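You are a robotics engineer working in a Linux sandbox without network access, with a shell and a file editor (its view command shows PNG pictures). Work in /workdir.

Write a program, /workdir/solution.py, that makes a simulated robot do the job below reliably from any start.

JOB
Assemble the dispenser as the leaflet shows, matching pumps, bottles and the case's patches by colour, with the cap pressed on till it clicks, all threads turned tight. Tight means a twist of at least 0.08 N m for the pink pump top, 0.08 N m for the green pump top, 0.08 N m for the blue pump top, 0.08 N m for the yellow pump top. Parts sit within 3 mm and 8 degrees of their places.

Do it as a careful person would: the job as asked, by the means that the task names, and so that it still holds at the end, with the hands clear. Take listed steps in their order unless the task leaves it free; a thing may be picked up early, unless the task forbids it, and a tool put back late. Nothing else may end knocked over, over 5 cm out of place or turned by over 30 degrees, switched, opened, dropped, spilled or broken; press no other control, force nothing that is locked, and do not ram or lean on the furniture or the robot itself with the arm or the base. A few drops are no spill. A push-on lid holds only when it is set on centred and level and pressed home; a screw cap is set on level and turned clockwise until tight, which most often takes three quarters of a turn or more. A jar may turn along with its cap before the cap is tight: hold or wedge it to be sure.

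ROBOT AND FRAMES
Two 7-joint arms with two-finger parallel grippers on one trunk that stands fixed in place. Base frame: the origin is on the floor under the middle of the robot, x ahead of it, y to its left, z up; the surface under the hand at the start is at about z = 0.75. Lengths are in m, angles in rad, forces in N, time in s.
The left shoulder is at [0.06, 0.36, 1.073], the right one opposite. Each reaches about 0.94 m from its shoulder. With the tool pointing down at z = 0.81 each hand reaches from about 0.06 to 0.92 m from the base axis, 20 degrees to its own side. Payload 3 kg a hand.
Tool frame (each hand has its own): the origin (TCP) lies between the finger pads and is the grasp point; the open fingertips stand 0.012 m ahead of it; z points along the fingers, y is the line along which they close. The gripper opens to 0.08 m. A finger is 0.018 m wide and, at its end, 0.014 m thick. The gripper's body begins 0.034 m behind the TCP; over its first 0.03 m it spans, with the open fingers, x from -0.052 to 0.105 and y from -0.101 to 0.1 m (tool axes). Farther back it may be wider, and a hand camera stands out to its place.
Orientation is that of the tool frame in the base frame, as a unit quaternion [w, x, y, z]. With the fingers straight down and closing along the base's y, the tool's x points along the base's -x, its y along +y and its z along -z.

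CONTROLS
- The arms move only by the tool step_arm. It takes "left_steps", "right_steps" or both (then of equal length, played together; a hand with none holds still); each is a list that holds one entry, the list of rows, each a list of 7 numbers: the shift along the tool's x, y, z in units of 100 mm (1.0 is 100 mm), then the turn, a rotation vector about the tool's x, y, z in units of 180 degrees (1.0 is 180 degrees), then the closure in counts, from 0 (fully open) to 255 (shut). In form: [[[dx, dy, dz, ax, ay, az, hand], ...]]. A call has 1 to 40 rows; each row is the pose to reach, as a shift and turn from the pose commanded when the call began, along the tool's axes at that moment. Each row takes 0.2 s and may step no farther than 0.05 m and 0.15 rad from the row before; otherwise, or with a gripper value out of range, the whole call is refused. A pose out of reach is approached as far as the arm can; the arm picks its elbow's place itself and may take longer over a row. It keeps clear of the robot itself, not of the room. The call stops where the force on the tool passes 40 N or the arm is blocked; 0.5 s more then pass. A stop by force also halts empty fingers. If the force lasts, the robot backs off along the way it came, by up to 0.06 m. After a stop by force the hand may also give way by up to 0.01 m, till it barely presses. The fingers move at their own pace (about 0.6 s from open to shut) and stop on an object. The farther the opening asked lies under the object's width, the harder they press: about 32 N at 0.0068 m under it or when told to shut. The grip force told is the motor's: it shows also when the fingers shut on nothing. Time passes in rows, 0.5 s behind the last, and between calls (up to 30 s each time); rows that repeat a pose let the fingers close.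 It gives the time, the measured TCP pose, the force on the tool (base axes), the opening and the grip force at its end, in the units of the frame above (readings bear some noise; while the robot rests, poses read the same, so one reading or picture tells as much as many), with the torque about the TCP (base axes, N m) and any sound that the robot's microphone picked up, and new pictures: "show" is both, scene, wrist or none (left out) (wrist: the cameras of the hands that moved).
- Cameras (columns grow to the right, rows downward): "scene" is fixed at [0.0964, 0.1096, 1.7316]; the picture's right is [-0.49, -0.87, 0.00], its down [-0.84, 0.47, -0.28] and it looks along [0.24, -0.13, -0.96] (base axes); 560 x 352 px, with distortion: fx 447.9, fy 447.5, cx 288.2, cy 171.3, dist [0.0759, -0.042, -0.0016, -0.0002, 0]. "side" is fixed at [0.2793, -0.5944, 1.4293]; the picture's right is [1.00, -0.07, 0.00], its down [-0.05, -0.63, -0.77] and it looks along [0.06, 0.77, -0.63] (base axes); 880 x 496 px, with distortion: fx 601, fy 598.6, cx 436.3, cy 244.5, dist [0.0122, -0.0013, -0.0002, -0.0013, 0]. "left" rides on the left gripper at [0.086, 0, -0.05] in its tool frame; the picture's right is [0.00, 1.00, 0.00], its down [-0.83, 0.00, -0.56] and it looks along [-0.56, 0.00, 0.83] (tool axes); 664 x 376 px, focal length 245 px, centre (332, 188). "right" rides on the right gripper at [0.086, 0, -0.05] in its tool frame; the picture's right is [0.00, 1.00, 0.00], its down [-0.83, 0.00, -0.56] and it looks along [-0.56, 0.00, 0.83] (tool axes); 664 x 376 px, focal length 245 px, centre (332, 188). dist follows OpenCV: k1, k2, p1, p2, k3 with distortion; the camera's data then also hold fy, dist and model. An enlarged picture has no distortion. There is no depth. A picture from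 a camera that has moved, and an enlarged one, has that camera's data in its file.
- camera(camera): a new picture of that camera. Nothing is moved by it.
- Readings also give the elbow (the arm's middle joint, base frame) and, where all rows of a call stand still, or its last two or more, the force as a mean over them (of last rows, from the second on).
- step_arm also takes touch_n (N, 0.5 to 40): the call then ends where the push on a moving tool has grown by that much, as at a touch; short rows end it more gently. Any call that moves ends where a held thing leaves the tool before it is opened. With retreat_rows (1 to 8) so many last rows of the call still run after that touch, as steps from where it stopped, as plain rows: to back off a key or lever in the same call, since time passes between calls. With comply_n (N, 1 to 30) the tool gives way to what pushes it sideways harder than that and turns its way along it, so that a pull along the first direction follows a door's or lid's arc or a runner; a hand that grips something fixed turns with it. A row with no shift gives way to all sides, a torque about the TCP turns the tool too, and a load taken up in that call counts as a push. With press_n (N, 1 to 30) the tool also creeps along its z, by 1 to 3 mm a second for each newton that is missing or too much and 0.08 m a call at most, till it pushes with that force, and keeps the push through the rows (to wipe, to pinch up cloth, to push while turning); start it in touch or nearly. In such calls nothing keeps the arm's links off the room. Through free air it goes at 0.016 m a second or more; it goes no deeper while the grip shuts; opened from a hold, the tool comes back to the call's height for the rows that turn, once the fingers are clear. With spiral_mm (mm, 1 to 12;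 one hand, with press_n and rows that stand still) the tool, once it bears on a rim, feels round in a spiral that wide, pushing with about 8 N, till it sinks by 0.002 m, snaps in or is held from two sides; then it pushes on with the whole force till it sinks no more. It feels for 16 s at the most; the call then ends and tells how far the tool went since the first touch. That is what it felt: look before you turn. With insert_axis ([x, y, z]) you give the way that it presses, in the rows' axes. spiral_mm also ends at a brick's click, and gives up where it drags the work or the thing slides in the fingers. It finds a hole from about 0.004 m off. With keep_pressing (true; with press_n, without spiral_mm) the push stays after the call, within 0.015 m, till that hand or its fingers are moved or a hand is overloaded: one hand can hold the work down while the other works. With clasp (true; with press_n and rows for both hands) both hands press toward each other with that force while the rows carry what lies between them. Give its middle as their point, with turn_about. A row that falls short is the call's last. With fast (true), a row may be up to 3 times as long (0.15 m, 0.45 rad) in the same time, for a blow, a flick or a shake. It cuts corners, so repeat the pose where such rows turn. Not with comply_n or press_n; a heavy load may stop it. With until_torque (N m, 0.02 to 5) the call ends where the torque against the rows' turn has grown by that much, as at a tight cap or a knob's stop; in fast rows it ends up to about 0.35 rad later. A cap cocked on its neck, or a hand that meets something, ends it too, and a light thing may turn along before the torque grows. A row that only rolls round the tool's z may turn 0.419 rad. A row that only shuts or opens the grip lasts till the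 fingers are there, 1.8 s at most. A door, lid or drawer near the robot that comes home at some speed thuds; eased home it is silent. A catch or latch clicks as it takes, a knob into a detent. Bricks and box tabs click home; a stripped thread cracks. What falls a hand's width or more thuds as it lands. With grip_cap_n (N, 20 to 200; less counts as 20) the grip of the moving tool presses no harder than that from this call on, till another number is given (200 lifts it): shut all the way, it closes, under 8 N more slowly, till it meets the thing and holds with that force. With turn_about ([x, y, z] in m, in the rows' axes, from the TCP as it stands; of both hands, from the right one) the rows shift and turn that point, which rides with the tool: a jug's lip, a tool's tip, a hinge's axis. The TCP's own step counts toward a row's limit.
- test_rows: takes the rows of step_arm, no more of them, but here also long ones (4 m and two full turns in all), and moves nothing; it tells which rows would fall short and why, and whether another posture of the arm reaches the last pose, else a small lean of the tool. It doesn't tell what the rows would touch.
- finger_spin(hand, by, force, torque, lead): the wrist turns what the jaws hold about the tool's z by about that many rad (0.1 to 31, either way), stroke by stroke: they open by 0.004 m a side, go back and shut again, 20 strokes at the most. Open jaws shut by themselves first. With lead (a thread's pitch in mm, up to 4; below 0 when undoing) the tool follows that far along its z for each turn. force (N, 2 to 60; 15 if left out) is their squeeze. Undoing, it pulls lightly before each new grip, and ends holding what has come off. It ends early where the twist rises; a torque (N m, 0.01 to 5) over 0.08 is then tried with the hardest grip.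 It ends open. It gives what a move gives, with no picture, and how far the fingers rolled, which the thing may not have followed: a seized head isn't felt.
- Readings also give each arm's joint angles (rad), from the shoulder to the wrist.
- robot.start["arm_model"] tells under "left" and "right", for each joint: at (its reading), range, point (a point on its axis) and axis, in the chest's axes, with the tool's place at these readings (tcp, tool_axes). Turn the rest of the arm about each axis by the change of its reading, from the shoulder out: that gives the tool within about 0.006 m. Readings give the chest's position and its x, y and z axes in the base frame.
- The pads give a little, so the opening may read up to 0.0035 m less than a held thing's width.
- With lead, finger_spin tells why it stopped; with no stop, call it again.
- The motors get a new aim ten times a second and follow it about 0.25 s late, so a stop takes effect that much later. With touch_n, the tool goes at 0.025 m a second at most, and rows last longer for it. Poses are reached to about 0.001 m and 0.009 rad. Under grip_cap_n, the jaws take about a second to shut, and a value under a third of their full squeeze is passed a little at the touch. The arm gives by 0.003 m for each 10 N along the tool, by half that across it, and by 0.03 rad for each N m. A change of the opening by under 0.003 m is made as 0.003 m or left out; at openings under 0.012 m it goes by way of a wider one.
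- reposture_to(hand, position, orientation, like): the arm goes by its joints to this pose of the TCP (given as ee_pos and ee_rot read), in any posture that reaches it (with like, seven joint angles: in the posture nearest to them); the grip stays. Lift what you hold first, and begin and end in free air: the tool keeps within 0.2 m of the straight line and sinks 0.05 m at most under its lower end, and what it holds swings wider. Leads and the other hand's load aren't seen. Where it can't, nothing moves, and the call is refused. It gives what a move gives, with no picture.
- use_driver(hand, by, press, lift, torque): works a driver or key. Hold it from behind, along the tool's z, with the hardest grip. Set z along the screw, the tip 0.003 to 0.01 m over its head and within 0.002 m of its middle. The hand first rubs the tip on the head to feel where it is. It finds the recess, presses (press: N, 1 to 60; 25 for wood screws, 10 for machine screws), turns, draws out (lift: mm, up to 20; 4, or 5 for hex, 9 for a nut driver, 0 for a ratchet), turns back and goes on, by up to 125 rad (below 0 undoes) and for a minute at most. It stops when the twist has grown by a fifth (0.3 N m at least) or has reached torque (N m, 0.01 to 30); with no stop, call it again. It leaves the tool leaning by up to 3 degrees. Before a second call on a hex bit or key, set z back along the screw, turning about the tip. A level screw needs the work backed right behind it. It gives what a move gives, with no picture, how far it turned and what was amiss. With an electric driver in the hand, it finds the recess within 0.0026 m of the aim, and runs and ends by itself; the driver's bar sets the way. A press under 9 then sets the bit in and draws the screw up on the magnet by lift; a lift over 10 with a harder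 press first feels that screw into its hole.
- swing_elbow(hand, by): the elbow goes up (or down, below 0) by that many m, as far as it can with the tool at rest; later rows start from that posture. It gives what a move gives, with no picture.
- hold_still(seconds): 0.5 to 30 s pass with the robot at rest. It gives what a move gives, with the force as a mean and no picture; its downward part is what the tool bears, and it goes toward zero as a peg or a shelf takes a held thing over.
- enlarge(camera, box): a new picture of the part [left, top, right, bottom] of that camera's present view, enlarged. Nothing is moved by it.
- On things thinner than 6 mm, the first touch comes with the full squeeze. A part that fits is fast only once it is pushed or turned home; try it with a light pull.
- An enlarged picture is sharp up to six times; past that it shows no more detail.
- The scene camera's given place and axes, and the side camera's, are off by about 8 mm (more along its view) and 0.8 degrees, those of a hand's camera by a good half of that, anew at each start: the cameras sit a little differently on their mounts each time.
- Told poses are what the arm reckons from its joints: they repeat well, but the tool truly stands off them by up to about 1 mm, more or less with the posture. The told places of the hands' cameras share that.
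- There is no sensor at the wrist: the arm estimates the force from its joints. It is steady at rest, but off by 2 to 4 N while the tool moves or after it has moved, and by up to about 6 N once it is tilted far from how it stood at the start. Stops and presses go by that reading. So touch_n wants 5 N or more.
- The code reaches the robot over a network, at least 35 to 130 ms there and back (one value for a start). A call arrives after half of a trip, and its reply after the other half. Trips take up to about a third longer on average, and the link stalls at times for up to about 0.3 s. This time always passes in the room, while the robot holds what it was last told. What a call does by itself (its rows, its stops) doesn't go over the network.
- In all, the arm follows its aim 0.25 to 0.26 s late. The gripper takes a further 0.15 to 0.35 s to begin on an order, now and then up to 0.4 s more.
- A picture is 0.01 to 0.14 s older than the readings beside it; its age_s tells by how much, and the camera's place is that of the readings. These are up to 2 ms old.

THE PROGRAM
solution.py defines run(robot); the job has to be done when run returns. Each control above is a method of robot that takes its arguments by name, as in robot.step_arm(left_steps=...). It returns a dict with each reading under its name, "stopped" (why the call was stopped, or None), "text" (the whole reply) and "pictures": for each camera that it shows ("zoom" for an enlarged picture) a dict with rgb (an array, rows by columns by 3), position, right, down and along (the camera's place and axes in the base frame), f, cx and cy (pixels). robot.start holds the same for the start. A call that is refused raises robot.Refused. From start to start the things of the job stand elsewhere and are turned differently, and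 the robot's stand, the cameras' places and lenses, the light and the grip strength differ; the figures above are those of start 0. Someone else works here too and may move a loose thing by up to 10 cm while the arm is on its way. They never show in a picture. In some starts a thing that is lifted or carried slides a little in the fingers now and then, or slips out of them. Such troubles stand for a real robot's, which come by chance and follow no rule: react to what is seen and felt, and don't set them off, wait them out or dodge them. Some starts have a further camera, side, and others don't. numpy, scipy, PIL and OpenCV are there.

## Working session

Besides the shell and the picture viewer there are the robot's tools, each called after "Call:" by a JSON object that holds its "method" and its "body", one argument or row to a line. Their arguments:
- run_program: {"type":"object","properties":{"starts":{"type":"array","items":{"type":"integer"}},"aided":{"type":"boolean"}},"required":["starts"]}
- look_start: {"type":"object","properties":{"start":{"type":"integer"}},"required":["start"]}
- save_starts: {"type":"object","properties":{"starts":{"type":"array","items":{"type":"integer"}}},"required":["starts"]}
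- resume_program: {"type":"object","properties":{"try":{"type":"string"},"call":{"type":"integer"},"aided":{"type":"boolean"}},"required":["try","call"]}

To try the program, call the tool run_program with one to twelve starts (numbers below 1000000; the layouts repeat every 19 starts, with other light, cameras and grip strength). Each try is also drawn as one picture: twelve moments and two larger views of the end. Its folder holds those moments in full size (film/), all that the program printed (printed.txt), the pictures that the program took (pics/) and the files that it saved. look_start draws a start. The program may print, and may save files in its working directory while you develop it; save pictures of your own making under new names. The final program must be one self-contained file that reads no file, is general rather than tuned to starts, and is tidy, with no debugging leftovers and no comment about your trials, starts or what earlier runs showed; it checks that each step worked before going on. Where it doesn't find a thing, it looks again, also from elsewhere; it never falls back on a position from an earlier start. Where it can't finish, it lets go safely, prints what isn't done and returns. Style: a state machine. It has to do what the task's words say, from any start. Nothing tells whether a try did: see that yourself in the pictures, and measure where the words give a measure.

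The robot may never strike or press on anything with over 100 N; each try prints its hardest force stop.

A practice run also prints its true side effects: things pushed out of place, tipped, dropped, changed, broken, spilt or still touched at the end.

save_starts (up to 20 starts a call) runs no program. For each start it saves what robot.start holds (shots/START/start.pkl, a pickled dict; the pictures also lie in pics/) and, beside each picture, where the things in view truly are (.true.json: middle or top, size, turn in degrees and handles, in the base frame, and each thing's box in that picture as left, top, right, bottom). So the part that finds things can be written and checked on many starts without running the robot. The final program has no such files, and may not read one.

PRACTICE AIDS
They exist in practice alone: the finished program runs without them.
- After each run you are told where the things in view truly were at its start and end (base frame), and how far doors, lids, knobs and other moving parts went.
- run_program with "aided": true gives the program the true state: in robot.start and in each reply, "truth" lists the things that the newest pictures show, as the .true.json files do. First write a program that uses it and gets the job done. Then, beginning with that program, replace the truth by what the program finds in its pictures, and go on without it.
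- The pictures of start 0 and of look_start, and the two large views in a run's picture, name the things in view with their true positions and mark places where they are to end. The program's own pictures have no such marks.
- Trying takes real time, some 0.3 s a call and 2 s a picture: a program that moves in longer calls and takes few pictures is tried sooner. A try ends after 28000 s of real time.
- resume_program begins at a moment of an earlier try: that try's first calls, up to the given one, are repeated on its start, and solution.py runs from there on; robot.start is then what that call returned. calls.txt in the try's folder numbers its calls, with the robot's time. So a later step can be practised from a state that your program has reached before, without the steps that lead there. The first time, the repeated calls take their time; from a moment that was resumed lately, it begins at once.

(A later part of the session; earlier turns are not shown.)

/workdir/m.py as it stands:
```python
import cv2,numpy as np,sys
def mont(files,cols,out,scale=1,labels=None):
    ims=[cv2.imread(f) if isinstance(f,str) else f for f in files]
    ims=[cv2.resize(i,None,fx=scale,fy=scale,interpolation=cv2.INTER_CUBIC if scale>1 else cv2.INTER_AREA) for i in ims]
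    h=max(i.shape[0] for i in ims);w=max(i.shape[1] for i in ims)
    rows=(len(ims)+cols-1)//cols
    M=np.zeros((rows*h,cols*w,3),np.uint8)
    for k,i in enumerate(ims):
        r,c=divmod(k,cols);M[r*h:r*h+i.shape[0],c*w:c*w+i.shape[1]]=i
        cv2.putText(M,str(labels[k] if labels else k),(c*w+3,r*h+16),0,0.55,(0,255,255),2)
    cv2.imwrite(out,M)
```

View /workdir/v1.png

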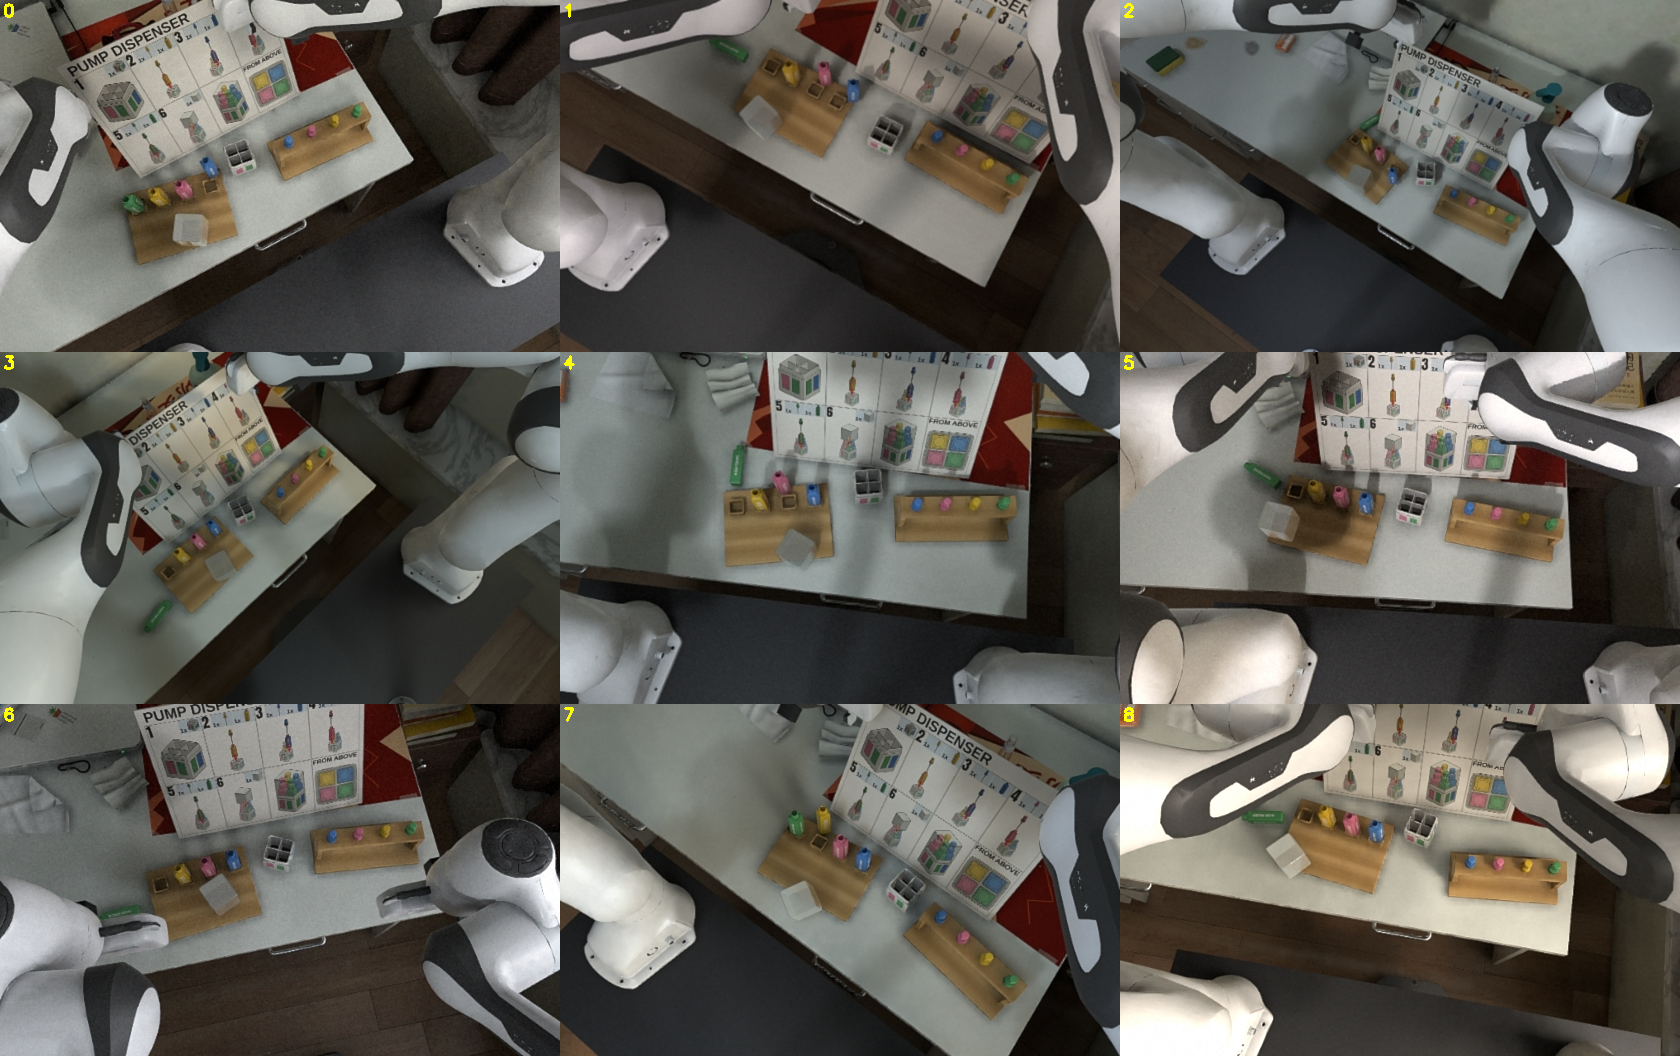

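View /workdir/v2.png

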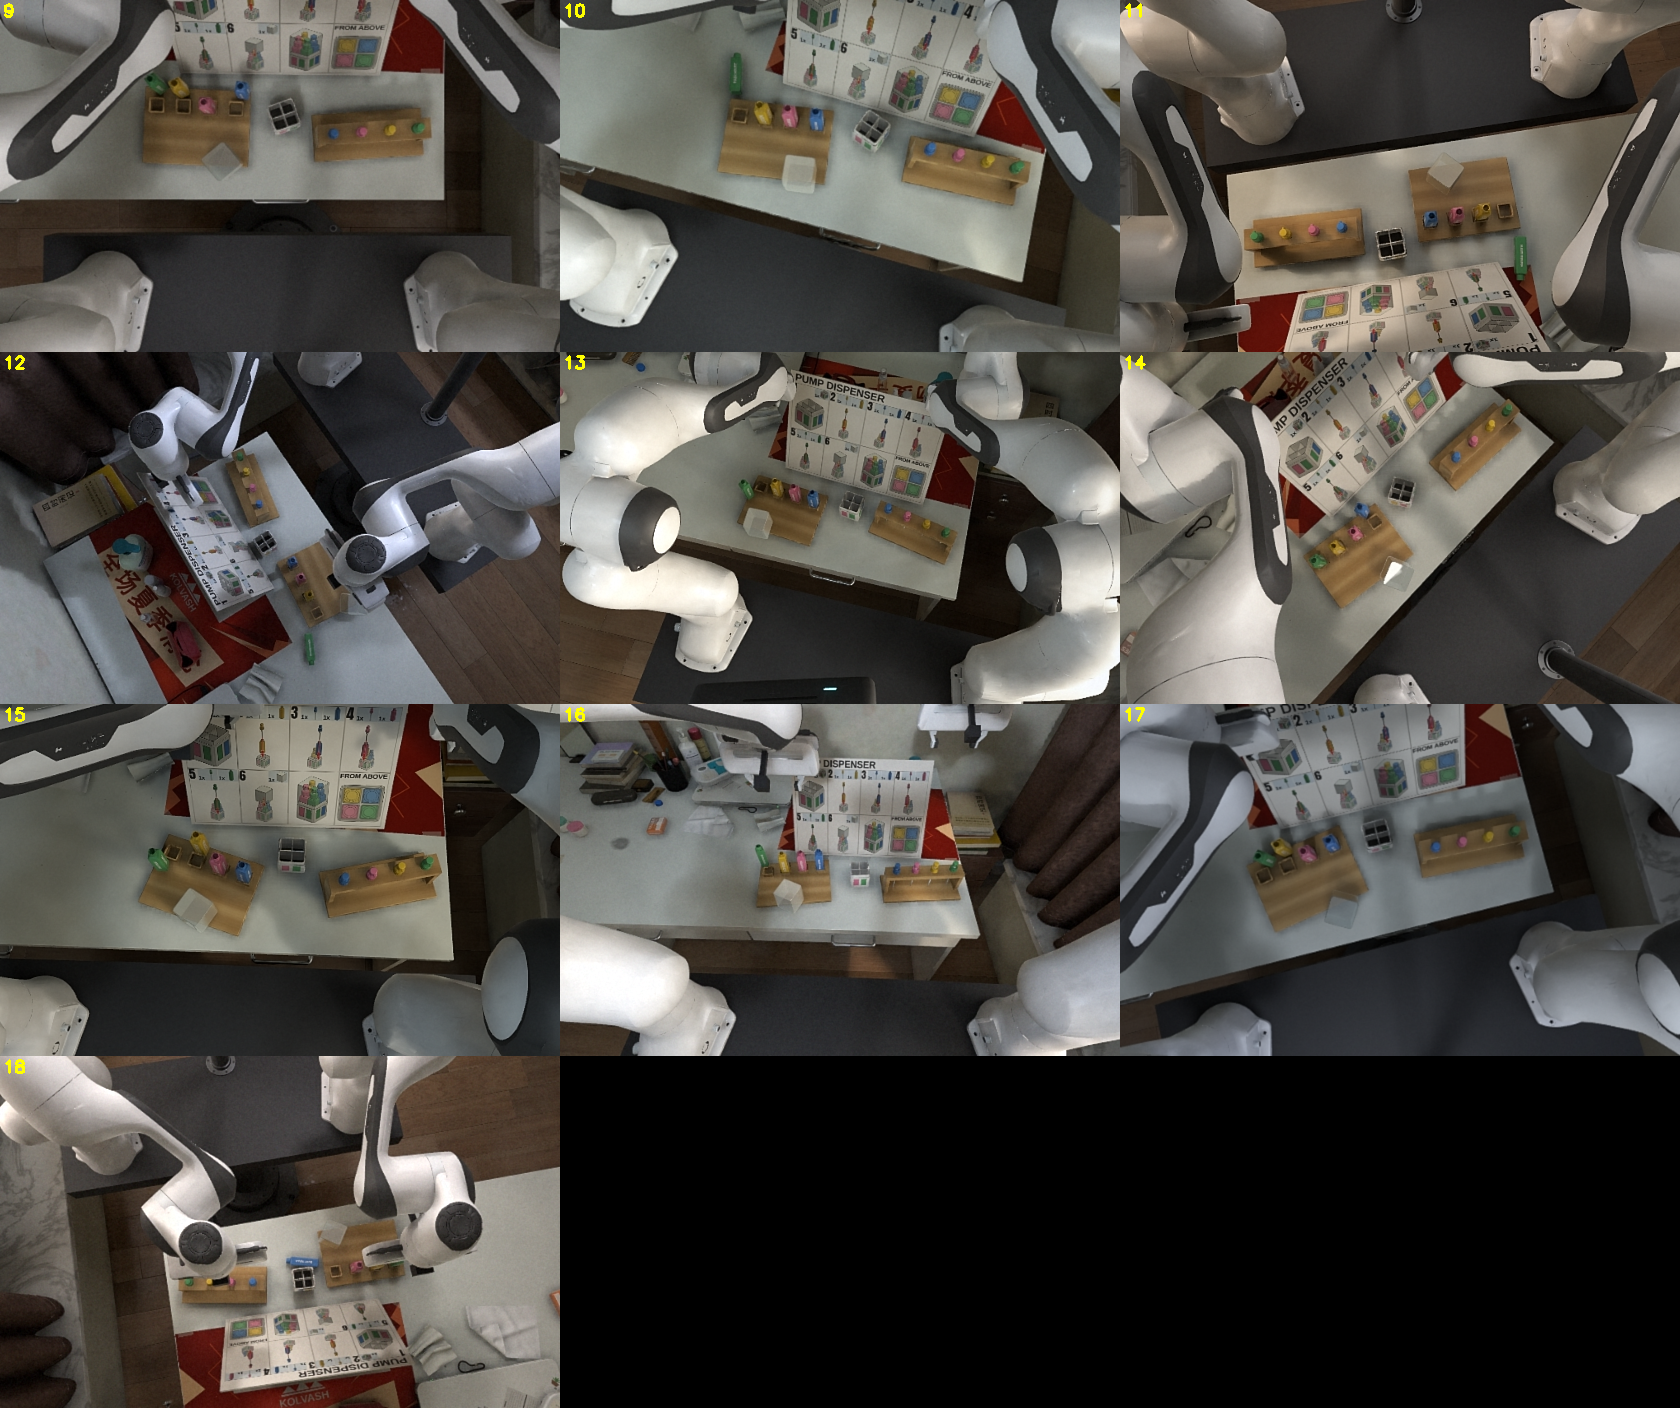

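```bash
cd /workdir; cat > solution.py <<'E'
import numpy as np, cv2, pickle
from scipy.spatial.transform import Rotation as Rot
def R_of(q): return Rot.from_quat([q[1],q[2],q[3],q[0]]).as_matrix()
def run(robot):
    r=robot.start
    print([k for k in dir(robot) if not k.startswith('_')])
    z=robot.enlarge(camera='scene',box=[50,0,310,180])
    print(z['text']); print({k:(v if k!='rgb' else v.shape) for k,v in z['pictures']['zoom'].items()})
    z=robot.enlarge(camera='scene',box=[215,130,270,185])
    z=robot.enlarge(camera='right',box=[280,50,480,200])
    z=robot.enlarge(camera='right',box=[280,150,480,330])
    z=robot.enlarge(camera='right',box=[464,50,664,330])
    z=robot.enlarge(camera='left',box=[0,90,300,376])
    z=robot.enlarge(camera='side',box=[400,170,560,350])
    z=robot.enlarge(camera='side',box=[440,300,560,470])
    print(z['text']); print({k:(v if k!='rgb' else v.shape) for k,v in z['pictures']['zoom'].items()})
    r=robot.step_arm(right_steps=[[[0.4,0,0,0,0,0,0],[0.8,0,0,0,0,0,0],[1.2,0,0,0,0,0,0],[1.2,0.4,0.2,0,0,0,0],[1.2,0.8,0.4,0,0,0,0],[1.2,1.2,0.6,0,0,0,0],[1.2,1.6,0.8,0,0,0,0]]],show='wrist')
    print(r['text'])
    print({k:v for k,v in r.items() if k not in ('pictures','text')})
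    z=robot.enlarge(camera='right',box=[232,40,432,200])
    print(z['text']); print({k:(v if k!='rgb' else v.shape) for k,v in z['pictures']['zoom'].items()})
    print(robot.test_rows(right_steps=[[[0,0,0,0,0,0.5,0],[0,0,0,0,0,1.0,0]]]))
E
```

```text
(no output)
```

Call:
{"method": "run_program", "body": {
  "starts": [0],
  "aided": true
}}

```text
start 0: the program ran to its end; ended at 4 s after 11 calls; force stops 0; side effects: none; picture: runs/002_start0/film.png
truly, at the start (base frame, m): dispenser case middle [0.423, 0.054, 0.78], turned -96.0 degrees; pink travel bottle middle [0.406, 0.194, 0.806], turned -101.0 degrees; green travel bottle middle [0.426, 0.3, 0.806], turned -101.0 degrees; blue travel bottle middle [0.427, 0.125, 0.806], turned 100.0 degrees; yellow travel bottle middle [0.416, 0.247, 0.806], turned -101.0 degrees; pink pump top middle [0.379, -0.102, 0.819], turned -93.0 degrees; green pump top middle [0.374, -0.21, 0.819], turned -93.0 degrees; blue pump top middle [0.381, -0.048, 0.819], turned -93.0 degrees; yellow pump top middle [0.376, -0.156, 0.819], turned -93.0 degrees; dispenser cap middle [0.32, 0.217, 0.796], turned -120.0 degrees; hand soap pump middle [0.776, -0.136, 0.937], slid to -0.0 (shut 0.0, open 0.013); dispenser leaflet middle [0.596, 0.068, 0.883], turned -88.0 degrees; hand soap bottle collar middle [0.784, -0.143, 0.836], turned -132.0 degrees; pump rack middle [0.378, -0.129, 0.794], turned -93.0 degrees; crumpled tissue middle [0.672, 0.369, 0.757], its own corners [[0.605, 0.382, 0.76], [0.658, 0.305, 0.758], [0.738, 0.349, 0.756], [0.703, 0.436, 0.755]], 74% lying open; pointed cap middle [0.777, -0.015, 0.841], turned -90.0 degrees
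truly, at the end (base frame, m): dispenser case middle [0.423, 0.054, 0.78], turned -96.0 degrees; pink travel bottle middle [0.406, 0.194, 0.806], turned -101.0 degrees; green travel bottle middle [0.426, 0.3, 0.806], turned -101.0 degrees; blue travel bottle middle [0.427, 0.125, 0.806], turned 100.0 degrees; yellow travel bottle middle [0.416, 0.247, 0.806], turned -101.0 degrees; pink pump top middle [0.379, -0.102, 0.819], turned -93.0 degrees; green pump top middle [0.374, -0.21, 0.819], turned -93.0 degrees; blue pump top middle [0.381, -0.048, 0.819], turned -93.0 degrees; yellow pump top middle [0.376, -0.156, 0.819], turned -93.0 degrees; dispenser cap middle [0.32, 0.217, 0.796], turned -120.0 degrees; dispenser leaflet middle [0.596, 0.068, 0.883], turned -88.0 degrees; pump rack middle [0.378, -0.129, 0.794], turned -93.0 degrees; bottle board middle [0.371, 0.228, 0.763], turned -101.0 degrees; right desk drawer middle [0.44, 0.047, 0.649], slid to 0.0 (shut 0.0, open 0.35); crumpled tissue middle [0.672, 0.369, 0.757], its own corners [[0.605, 0.382, 0.76], [0.658, 0.305, 0.758], [0.738, 0.349, 0.756], [0.703, 0.436, 0.755]], 74% lying open; hair tie middle [0.735, 0.465, 0.752]
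truly, parts that move: hand soap pump slides from 0 (shut) to 13 (open) mm: -0 at the start, -0 to -0 on the way, -0 at the end; right desk drawer slides from 0 (shut) to 350 (open) mm: 0 at the start, 0 to 0 on the way, 0 at the end
yaw': -96.0, 'tilt': 0, 'foot_top_z': [0.75, 0.81]}, {'name': 'pink travel bottle', 'centre': [0.406, 0.194, 0.806], 'size': [0.023, 0.023, 0.089], 'yaw': -101.0, 'tilt': 0, 'foot_top_z': [0.762, 0.851]}, {'name': 'green travel bottle', 'centre': [0.426, 0.3, 0.806], 'size': [0.023, 0.023, 0.089], 'yaw': -101.0, 'tilt': 0, 'foot_top_z': [0.762, 0.851]}, {'name': 'blue travel bottle', 'centre': [0.427, 0.125, 0.806], 'size': [0.023, 0.023, 0.089], 'yaw': 100.0, 'tilt': 0, 'foot_top_z': [0.762, 0.851]}, {'name': 'yellow travel bottle', 'centre': [0.416, 0.247, 0.806], 'size': [0.023, 0.023, 0.089], 'yaw': -101.0, 'tilt': 0, 'foot_top_z': [0.762, 0.851]}, {'name': 'pink pump top', 'centre': [0.379, -0.102, 0.819], 'size': [0.02, 0.02, 0.103], 'yaw': -93.0, 'tilt': 0, 'foot_top_z': [0.768, 0.871]}, {'name': 'green pump top', 'centre': [0.374, -0.21, 0.819], 'size': [0.02, 0.02, 0.103], 'yaw': -93.0, 'tilt': 0, 'foot_top_z': [0.768, 0.871]}, {'name': 'blue pump top', 'centre': [0.381, -0.048, 0.819], 'size': [0.02, 0.02, 0.103], 'yaw': -93.0, 'tilt': 0, 'foot_top_z': [0.768, 0.871]}, {'name': 'yellow pump top', 'centre': [0.376, -0.156, 0.819], 'size': [0.02, 0.02, 0.103], 'yaw': -93.0, 'tilt': 0, 'foot_top_z': [0.768, 0.871]}, {'name': 'dispenser cap', 'centre': [0.32, 0.217, 0.796], 'size': [0.058, 0.058, 0.069], 'yaw': -120.0, 'tilt': 0, 'foot_top_z': [0.762, 0.831]}, {'name': 'dispenser leaflet', 'centre': [0.596, 0.068, 0.883], 'size': [0.42, 0.193, 0.265], 'yaw': -88.0, 'tilt': 0, 'foot_top_z': [0.75, 1.016]}, {'name': 'pump rack', 'centre':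 [0.378, -0.129, 0.794], 'size': [0.23, 0.1, 0.088], 'yaw': -93.0, 'tilt': 0, 'foot_top_z': [0.75, 0.838]}, {'name': 'bottle board', 'centre': [0.371, 0.228, 0.763], 'size': [0.22, 0.16, 0.026], 'yaw': -101.0, 'tilt': 0, 'foot_top_z': [0.75, 0.776]}, {'name': 'right desk drawer', 'centre': [0.44, 0.047, 0.649], 'handles': [[0.231, 0.047, 0.668]], 'moves': 'slides', 'axis': [-1.0, 0.0, 0.0], 'now': 0.0, 'shut_open': [0.0, 0.35]}, {'name': 'crumpled tissue', 'centre': [0.672, 0.369, 0.757], 'corners': [[0.738, 0.349, 0.756], [0.703, 0.436, 0.755], [0.605, 0.382, 0.76], [0.658, 0.305, 0.758]], 'top_z': 0.769, 'own_corners': [[0.605, 0.382, 0.76], [0.658, 0.305, 0.758], [0.738, 0.349, 0.756], [0.703, 0.436, 0.755]], 'lies_open': 0.74}, {'name': 'hair tie', 'centre': [0.735, 0.465, 0.752], 'corners': [[0.743, 0.499, 0.753], [0.734, 0.5, 0.752], [0.719, 0.439, 0.752], [0.74, 0.435, 0.752]], 'top_z': 0.753}], 'pictures': {}}
```

Call:
{"method": "look_start", "body": {
  "start": 16
}}

```text
time_s: 0.0
left_ee_pos: [0.4934, 0.1856, 1.0764]
left_ee_rot: [0.0, 0.0, 1.0, 0.0]
left_wrist_force: [0.0, 0.0, 0.0]
left_ft_torque: [0.0, 0.0, 0.0]
left_grip_width: 0.0799
left_gripper_force: 0.0
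left_joint angles: [0.25, -0.246, 0.126, 2.325, 0.035, 1.061, 0.354]
left_elbow: [0.0601, 0.349, 1.399]
right_ee_pos: [0.6251, -0.233, 1.1122]
right_ee_rot: [0.0, 0.0, 1.0, 0.0]
right_wrist_force: [0.0, 0.0, 0.0]
right_ft_torque: [0.0, 0.0, 0.0]
right_grip_width: 0.0799
right_gripper_force: 0.1
right_joint angles: [0.14, 0.068, 0.084, 1.876, -0.007, 1.197, 0.225]
right_elbow: [0.1621, -0.3389, 1.3829]
chest position: [0.0001, -0.0, 1.0731]
chest axes: [[1.0, -0.0002, 0.0], [0.0002, 1.0, 0.0], [0.0, 0.0, 1.0]]
head pan, tilt: [0.038, 0.913]
pictures: runs/003_start16/pics/000_scene.png, runs/003_start16/pics/000_right.png, runs/003_start16/pics/000_left.png, runs/003_start16/pics/000_side.png
```

```bash
cd /workdir; ls runs/002_start0 runs/002_start0/*/; cat runs/002_start0/calls.txt | cut -c1-200; cut -c1-900 runs/002_start0/printed.txt | head -80
```

```text
runs/002_start0:
calls.txt
film
film.png
pics
printed.txt
solution.py

runs/002_start0/film/:
00_0s.png
01_0s.png
02_0s.png
03_0s.png
04_0s.png
05_0s.png
06_4s.png
07_4s.png
08_4s.png
09_4s.png
10_4s.png
11_4s.png

runs/002_start0/pics/:
000_left.json
000_left.png
000_right.json
000_right.png
000_scene.json
000_scene.png
000_side.json
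000_side.png
001_zoom.json
001_zoom.png
002_zoom.json
002_zoom.png
003_zoom.json
003_zoom.png
004_zoom.json
004_zoom.png
005_zoom.json
005_zoom.png
006_zoom.json
006_zoom.png
007_zoom.json
007_zoom.png
008_zoom.json
008_zoom.png
009_right.json
009_right.png
010_zoom.json
010_zoom.png
1 0.1 s enlarge
2 0.3 s enlarge
3 0.4 s enlarge
4 0.5 s enlarge
5 0.7 s enlarge
6 0.8 s enlarge
7 0.9 s enlarge
8 1.1 s enlarge
9 3.3 s step_arm
10 3.4 s enlarge
11 3.5 s test_rows
['Refused', 'start']
1.96 times; it has an f, cx and cy of its own
{'position': array([0.0964, 0.1096, 1.7316]), 'right': array([-0.4858, -0.874 ,  0.    ]), 'down': array([-0.8402,  0.467 , -0.2758]), 'along': array([ 0.2411, -0.134 , -0.9612]), 'f': 879.8, 'cx': 488.3, 'cy': 332.6, 'age_s': 0.046, 'rgb': (350, 560, 3)}
2.92 times; it has an f, cx and cy of its own
{'position': array([ 0.2793, -0.5944,  1.4293]), 'right': array([ 0.9973, -0.0737,  0.    ]), 'down': array([-0.0466, -0.6303, -0.7749]), 'along': array([ 0.0571,  0.7728, -0.632 ]), 'f': 1754.7, 'cx': 253.9, 'cy': -162.7, 'age_s': 0.027, 'rgb': (497, 880, 3)}
time_s: 3.3
left_ee_pos: [0.5102, 0.3503, 1.0206]
left_ee_rot: [0.0, 0.0, 1.0, 0.0]
left_wrist_force: [0.9, 0.2, -0.5]
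left_ft_torque: [0.14, 0.07, -0.05]
left_grip_width: 0.0799
left_gripper_force: 0.0
left_joint angles: [0.019, -0.229, 0.002, 2.463, 0.0, 0.906, 0.021]
left_elbow: [0.069, 0.3601, 1.399]
right_ee_pos: [0.4264, 0.0544, 0.9555]
right_ee_rot: [0.0, 0.0, 1.0, -0.001]
right_wrist_force: [0.2, -1.2, -0.6]
right_ft_torque: [0.1, 0.04, -0.06]
right_grip_width: 0.0799
right_gripper_force: 0.1
right_joint angles: [0.564, 0.169, 0.288, 2.18, -0.068, 0.803, 0.895]
right_elbow: [0.159, -0.27, 1.371]
right joints allow a turn about the tool's z of: [1.222, -5.061]
chest position: [0.0001, 0.0002, 1.073]
chest axes: [[1.0, 0.0002, -0.0001], [-0.0002, 1.0, -0.0001], [0.0001, 0.0001, 1.0]]
{'stopped': None, 'time_s': 3.3, 'left_ee_pos': [0.5102, 0.3503, 1.0206], 'left_ee_rot': [0.0, 0.0, 1.0, 0.0], 'left_wrist_force': [0.9, 0.2, -0.5], 'left_ft_torque': [0.14, 0.07, -0.05], 'left_grip_width': 0.0799, 'left_gripper_force': 0.0, 'left_joint angles': [0.019, -0.229, 0.002, 2.463, 0.0, 0.906, 0.021], 'left_elbow': [0.069, 0.3601, 1.399], 'right_ee_pos': [0.4264, 0.0544, 0.9555], 'right_ee_rot': [0.0, 0.0, 1.0, -0.001], 'right_wrist_force': [0.2, -1.2, -0.6], 'right_ft_torque': [0.1, 0.04, -0.06], 'right_grip_width': 0.0799, 'right_gripper_force': 0.1, 'right_joint angles': [0.564, 0.169, 0.288, 2.18, -0.068, 0.803, 0.895], 'right_elbow': [0.159, -0.27, 1.371], "right joints allow a turn about the tool's z of": [1.222, -5.061], 'chest position': [0.0001, 0.0002, 1.073], 'chest axes': [[1.0, 0.0002, -0.0001], [-0.0002, 1.0, -0.0001], [0.0001, 0.0001, 1.0]], 'truth': [{'name': 'd
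2.35 times; it has an f, cx and cy of its own
{'position': array([0.3403, 0.0552, 1.0069]), 'right': array([ 0.001 ,  1.    , -0.0029]), 'down': array([8.272e-01, 8.000e-04, 5.619e-01]), 'along': array([ 0.5619, -0.003 , -0.8272]), 'f': 576.2, 'cx': 332.0, 'cy': 347.8, 'age_s': 0.049, 'rgb': (376, 664, 3)}
{'stopped': None, 'text': 'right hand would fall short: row 2 (row 2: joint 2, 7 at its end (1 is at the shoulder); short by 0.002 m and 1.1 rad; another posture of the arm reaches the last pose)', 'right hand would fall short': 'row 2 (row 2: joint 2, 7 at its end (1 is at the shoulder); short by 0.002 m and 1.1 rad; another posture of the arm reaches the last pose)', 'truth': [{'name': 'dispenser case', 'centre': [0.423, 0.054, 0.78], 'size': [0.058, 0.058, 0.06], 'yaw': -96.0, 'tilt': 0, 'foot_top_z': [0.75, 0.81]}, {'name': 'pink travel bottle', 'centre': [0.406, 0.194, 0.806], 'size': [0.023, 0.023, 0.089], 'yaw': -101.0, 'tilt': 0, 'foot_top_z': [0.762, 0.851]}, {'name': 'green travel bottle', 'centre': [0.426, 0.3, 0.806], 'size': [0.023, 0.023, 0.089], 'yaw': -101.0, 'tilt': 0, 'foot_top_z': [0.762, 0.851]}, {'name': 'blue travel bottle', 'centre': [0.427, 0.125, 0.806], 'size': 
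```

View /workdir/runs/002_start0/film.png

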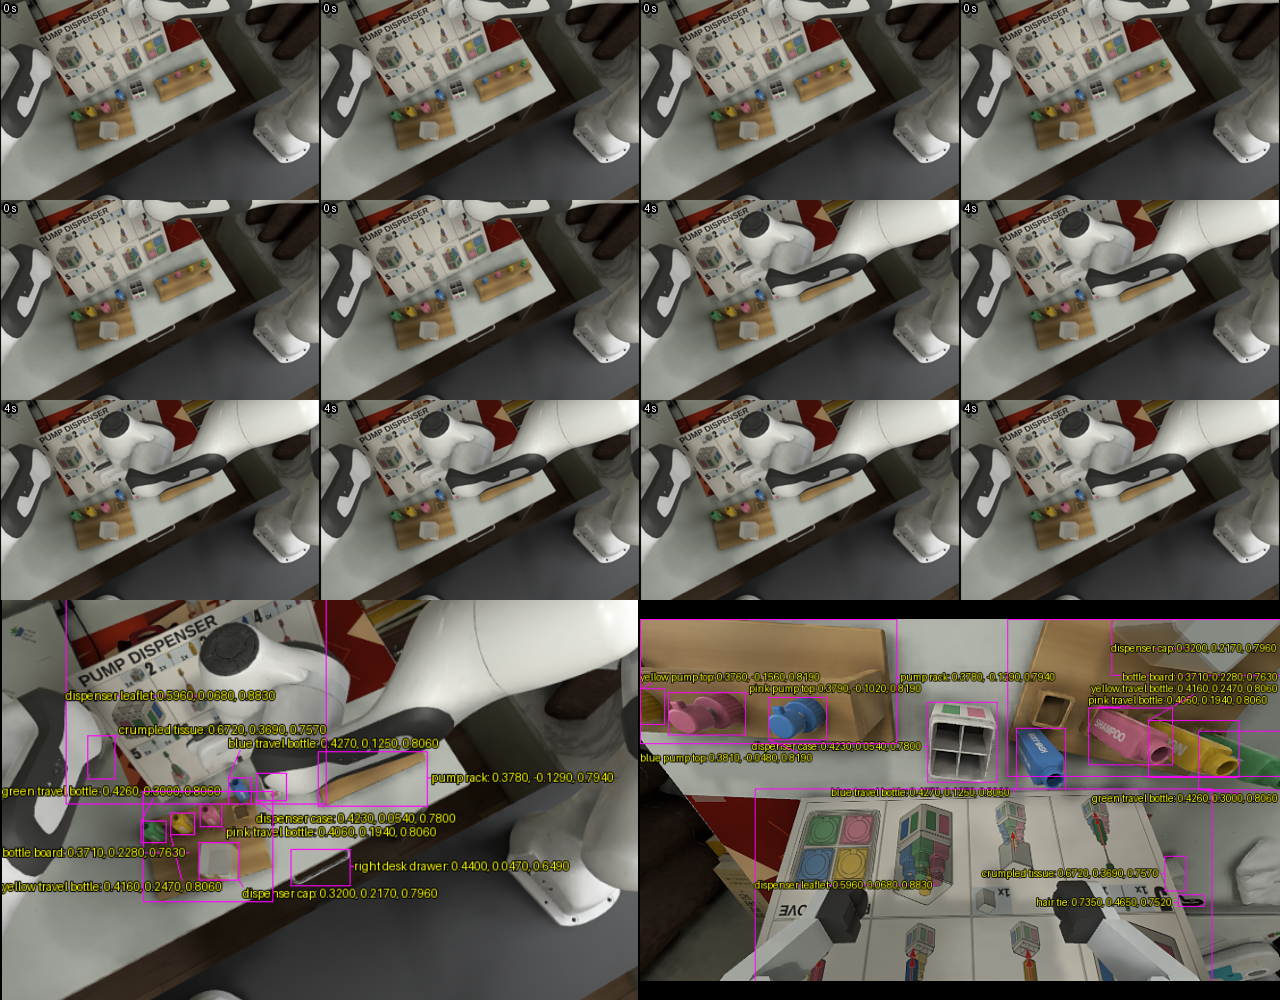

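```bash
cd /workdir; python3 -c "
from m import *
p='runs/002_start0/pics/'
r=lambda n:cv2.imread(p+n)[::-1,::-1].copy()
mont([r('006_zoom.png'),r('005_zoom.png'),r('004_zoom.png'),r('003_zoom.png')],2,'v1.png',1.3)
mont([p+'007_zoom.png',p+'008_zoom.png',p+'002_zoom.png',p+'010_zoom.png'],2,'v2.png',1)
"
```

```text
(no output)
```

View /workdir/v1.png

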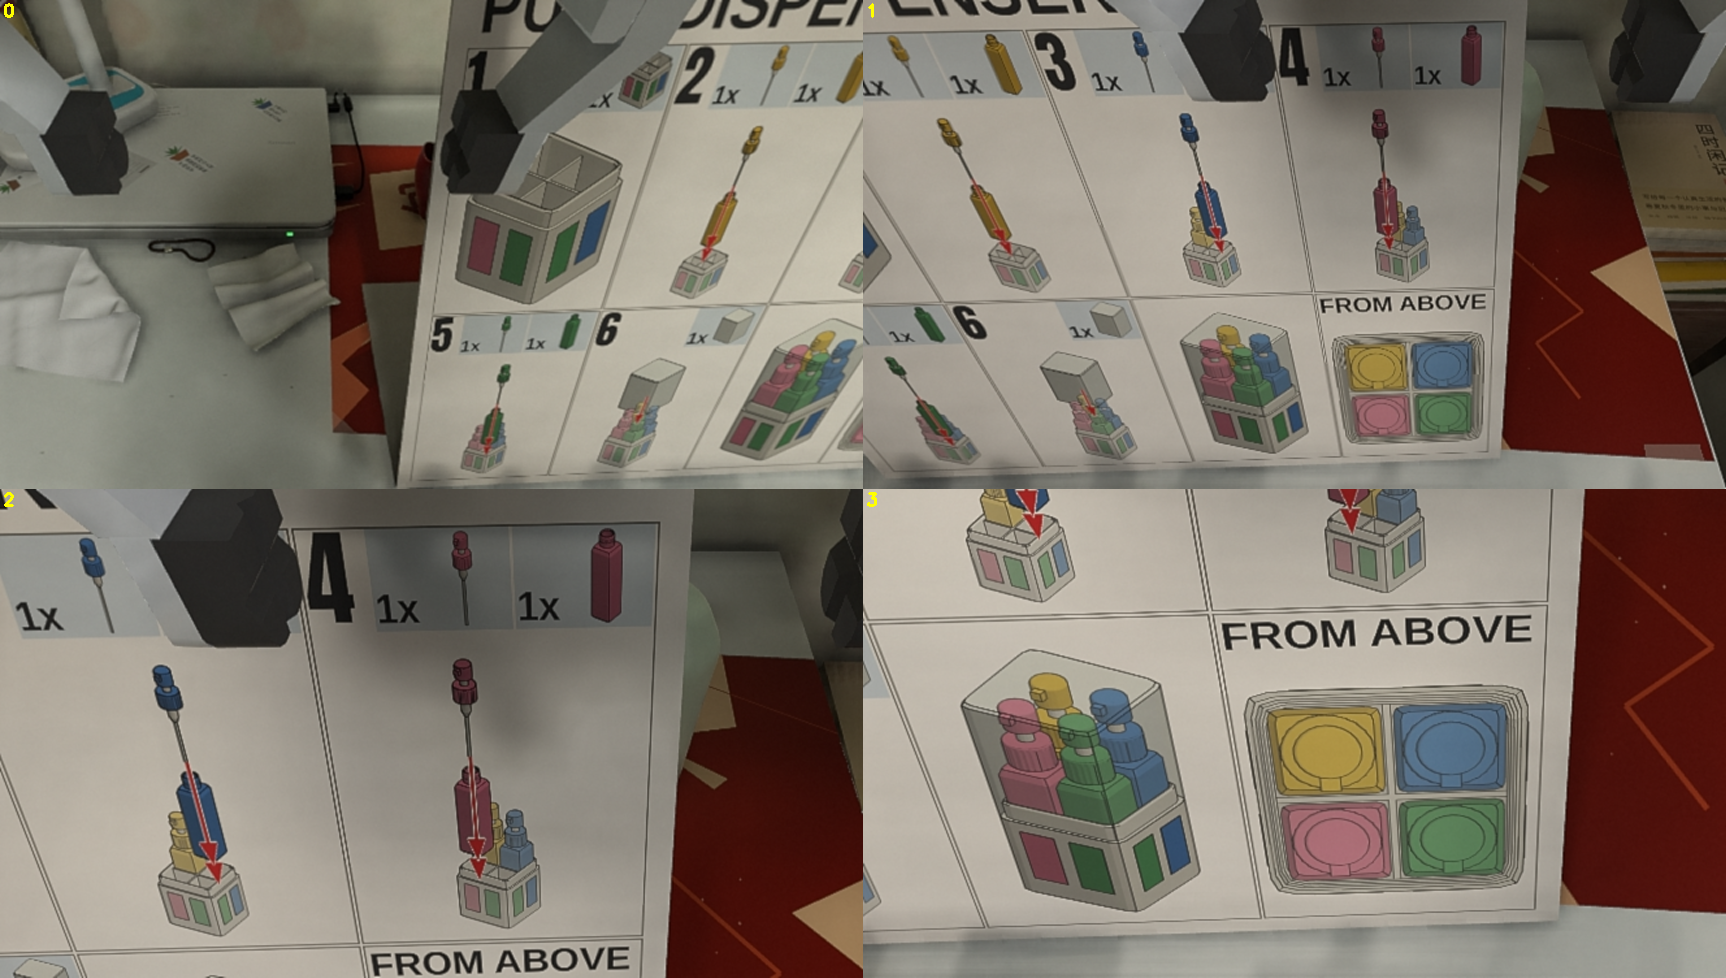

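View /workdir/v2.png

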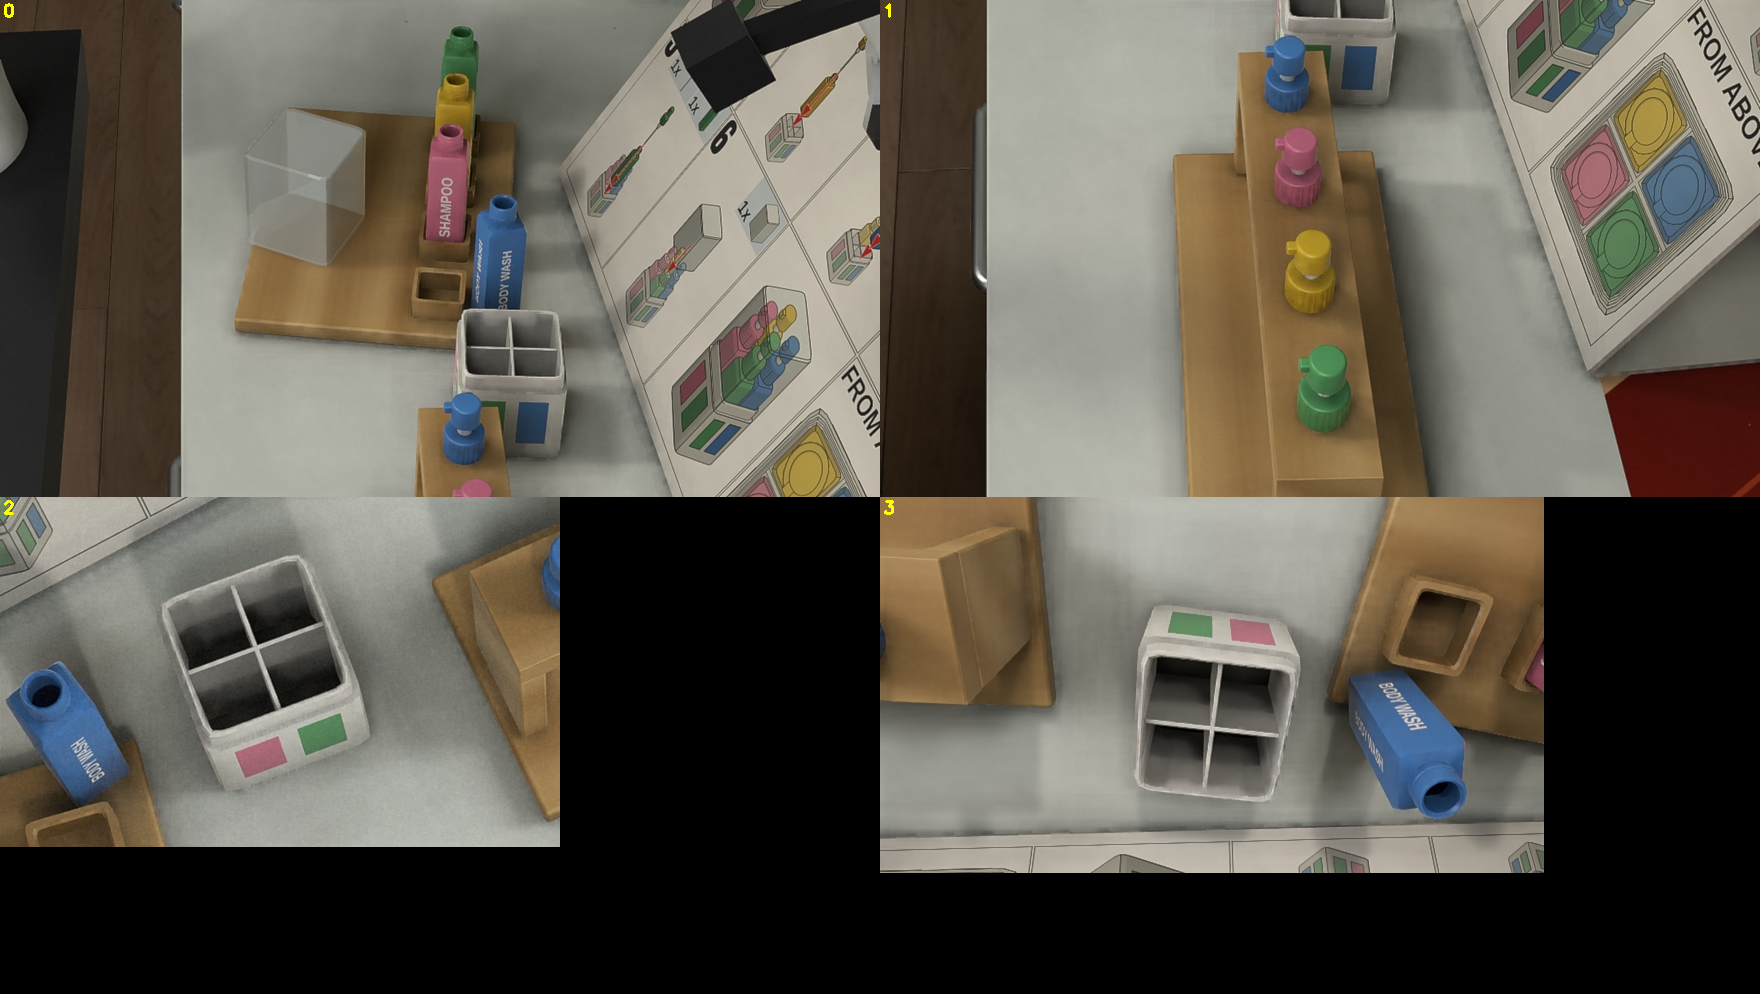

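```bash
cd /workdir; python3 -c "
from m import *
p='runs/003_start16/pics/'
mont([p+'000_scene.png',p+'000_side.png',p+'000_left.png',p+'000_right.png'],2,'v1.png',1)
mont([f'shots/{s}/pics/000_side.png' for s in range(19)],4,'v2.png',0.5)
"; cat shots/6/pics/000_left.true.json | head -c 1500
```

```text
{"time_s": 0.0, "things": [{"name": "dispenser case", "centre": [0.73, 0.0, 0.78], "size": [0.058, 0.058, 0.06], "yaw": -116.0, "tilt": 0, "foot_top_z": [0.75, 0.81], "box": [155, 175, 207, 225]}, {"name": "pink travel bottle", "centre": [0.723, 0.153, 0.806], "size": [0.023, 0.023, 0.089], "yaw": -85.0, "tilt": 0, "foot_top_z": [0.762, 0.851], "box": [248, 190, 272, 227]}, {"name": "green travel bottle", "centre": [0.668, 0.356, 0.762], "size": [0.023, 0.023, 0.089], "yaw": 149.0, "tilt": 90, "foot_top_z": [0.75, 0.773], "box": [351, 156, 404, 176]}, {"name": "blue travel bottle", "centre": [0.728, 0.099, 0.806], "size": [0.023, 0.023, 0.089], "yaw": -85.0, "tilt": 0, "foot_top_z": [0.762, 0.851], "box": [215, 192, 244, 230]}, {"name": "yellow travel bottle", "centre": [0.719, 0.206, 0.806], "size": [0.023, 0.023, 0.089], "yaw": -85.0, "tilt": 0, "foot_top_z": [0.762, 0.851], "box": [281, 188, 301, 225]}, {"name": "pink pump top", "centre": [0.716, -0.162, 0.819], "size": [0.02, 0.02, 0.103], "yaw": -96.0, "tilt": 0, "foot_top_z": [0.768, 0.871], "box": [33, 190, 95, 233]}, {"name": "green pump top", "centre": [0.705, -0.27, 0.819], "size": [0.02, 0.02, 0.103], "yaw": -96.0, "tilt": 0, "foot_top_z": [0.768, 0.871], "box": [10, 186, 32, 197]}, {"name": "blue pump top", "centre": [0.721, -0.109, 0.819], "size": [0.02, 0.02, 0.103], "yaw": -96.0, "tilt": 0, "foot_top_z": [0.768, 0.871], "box": [72, 214, 101, 236]}, {"name": "yellow pump top", "centre": [0.71, -0.216, 0.819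], "s
```

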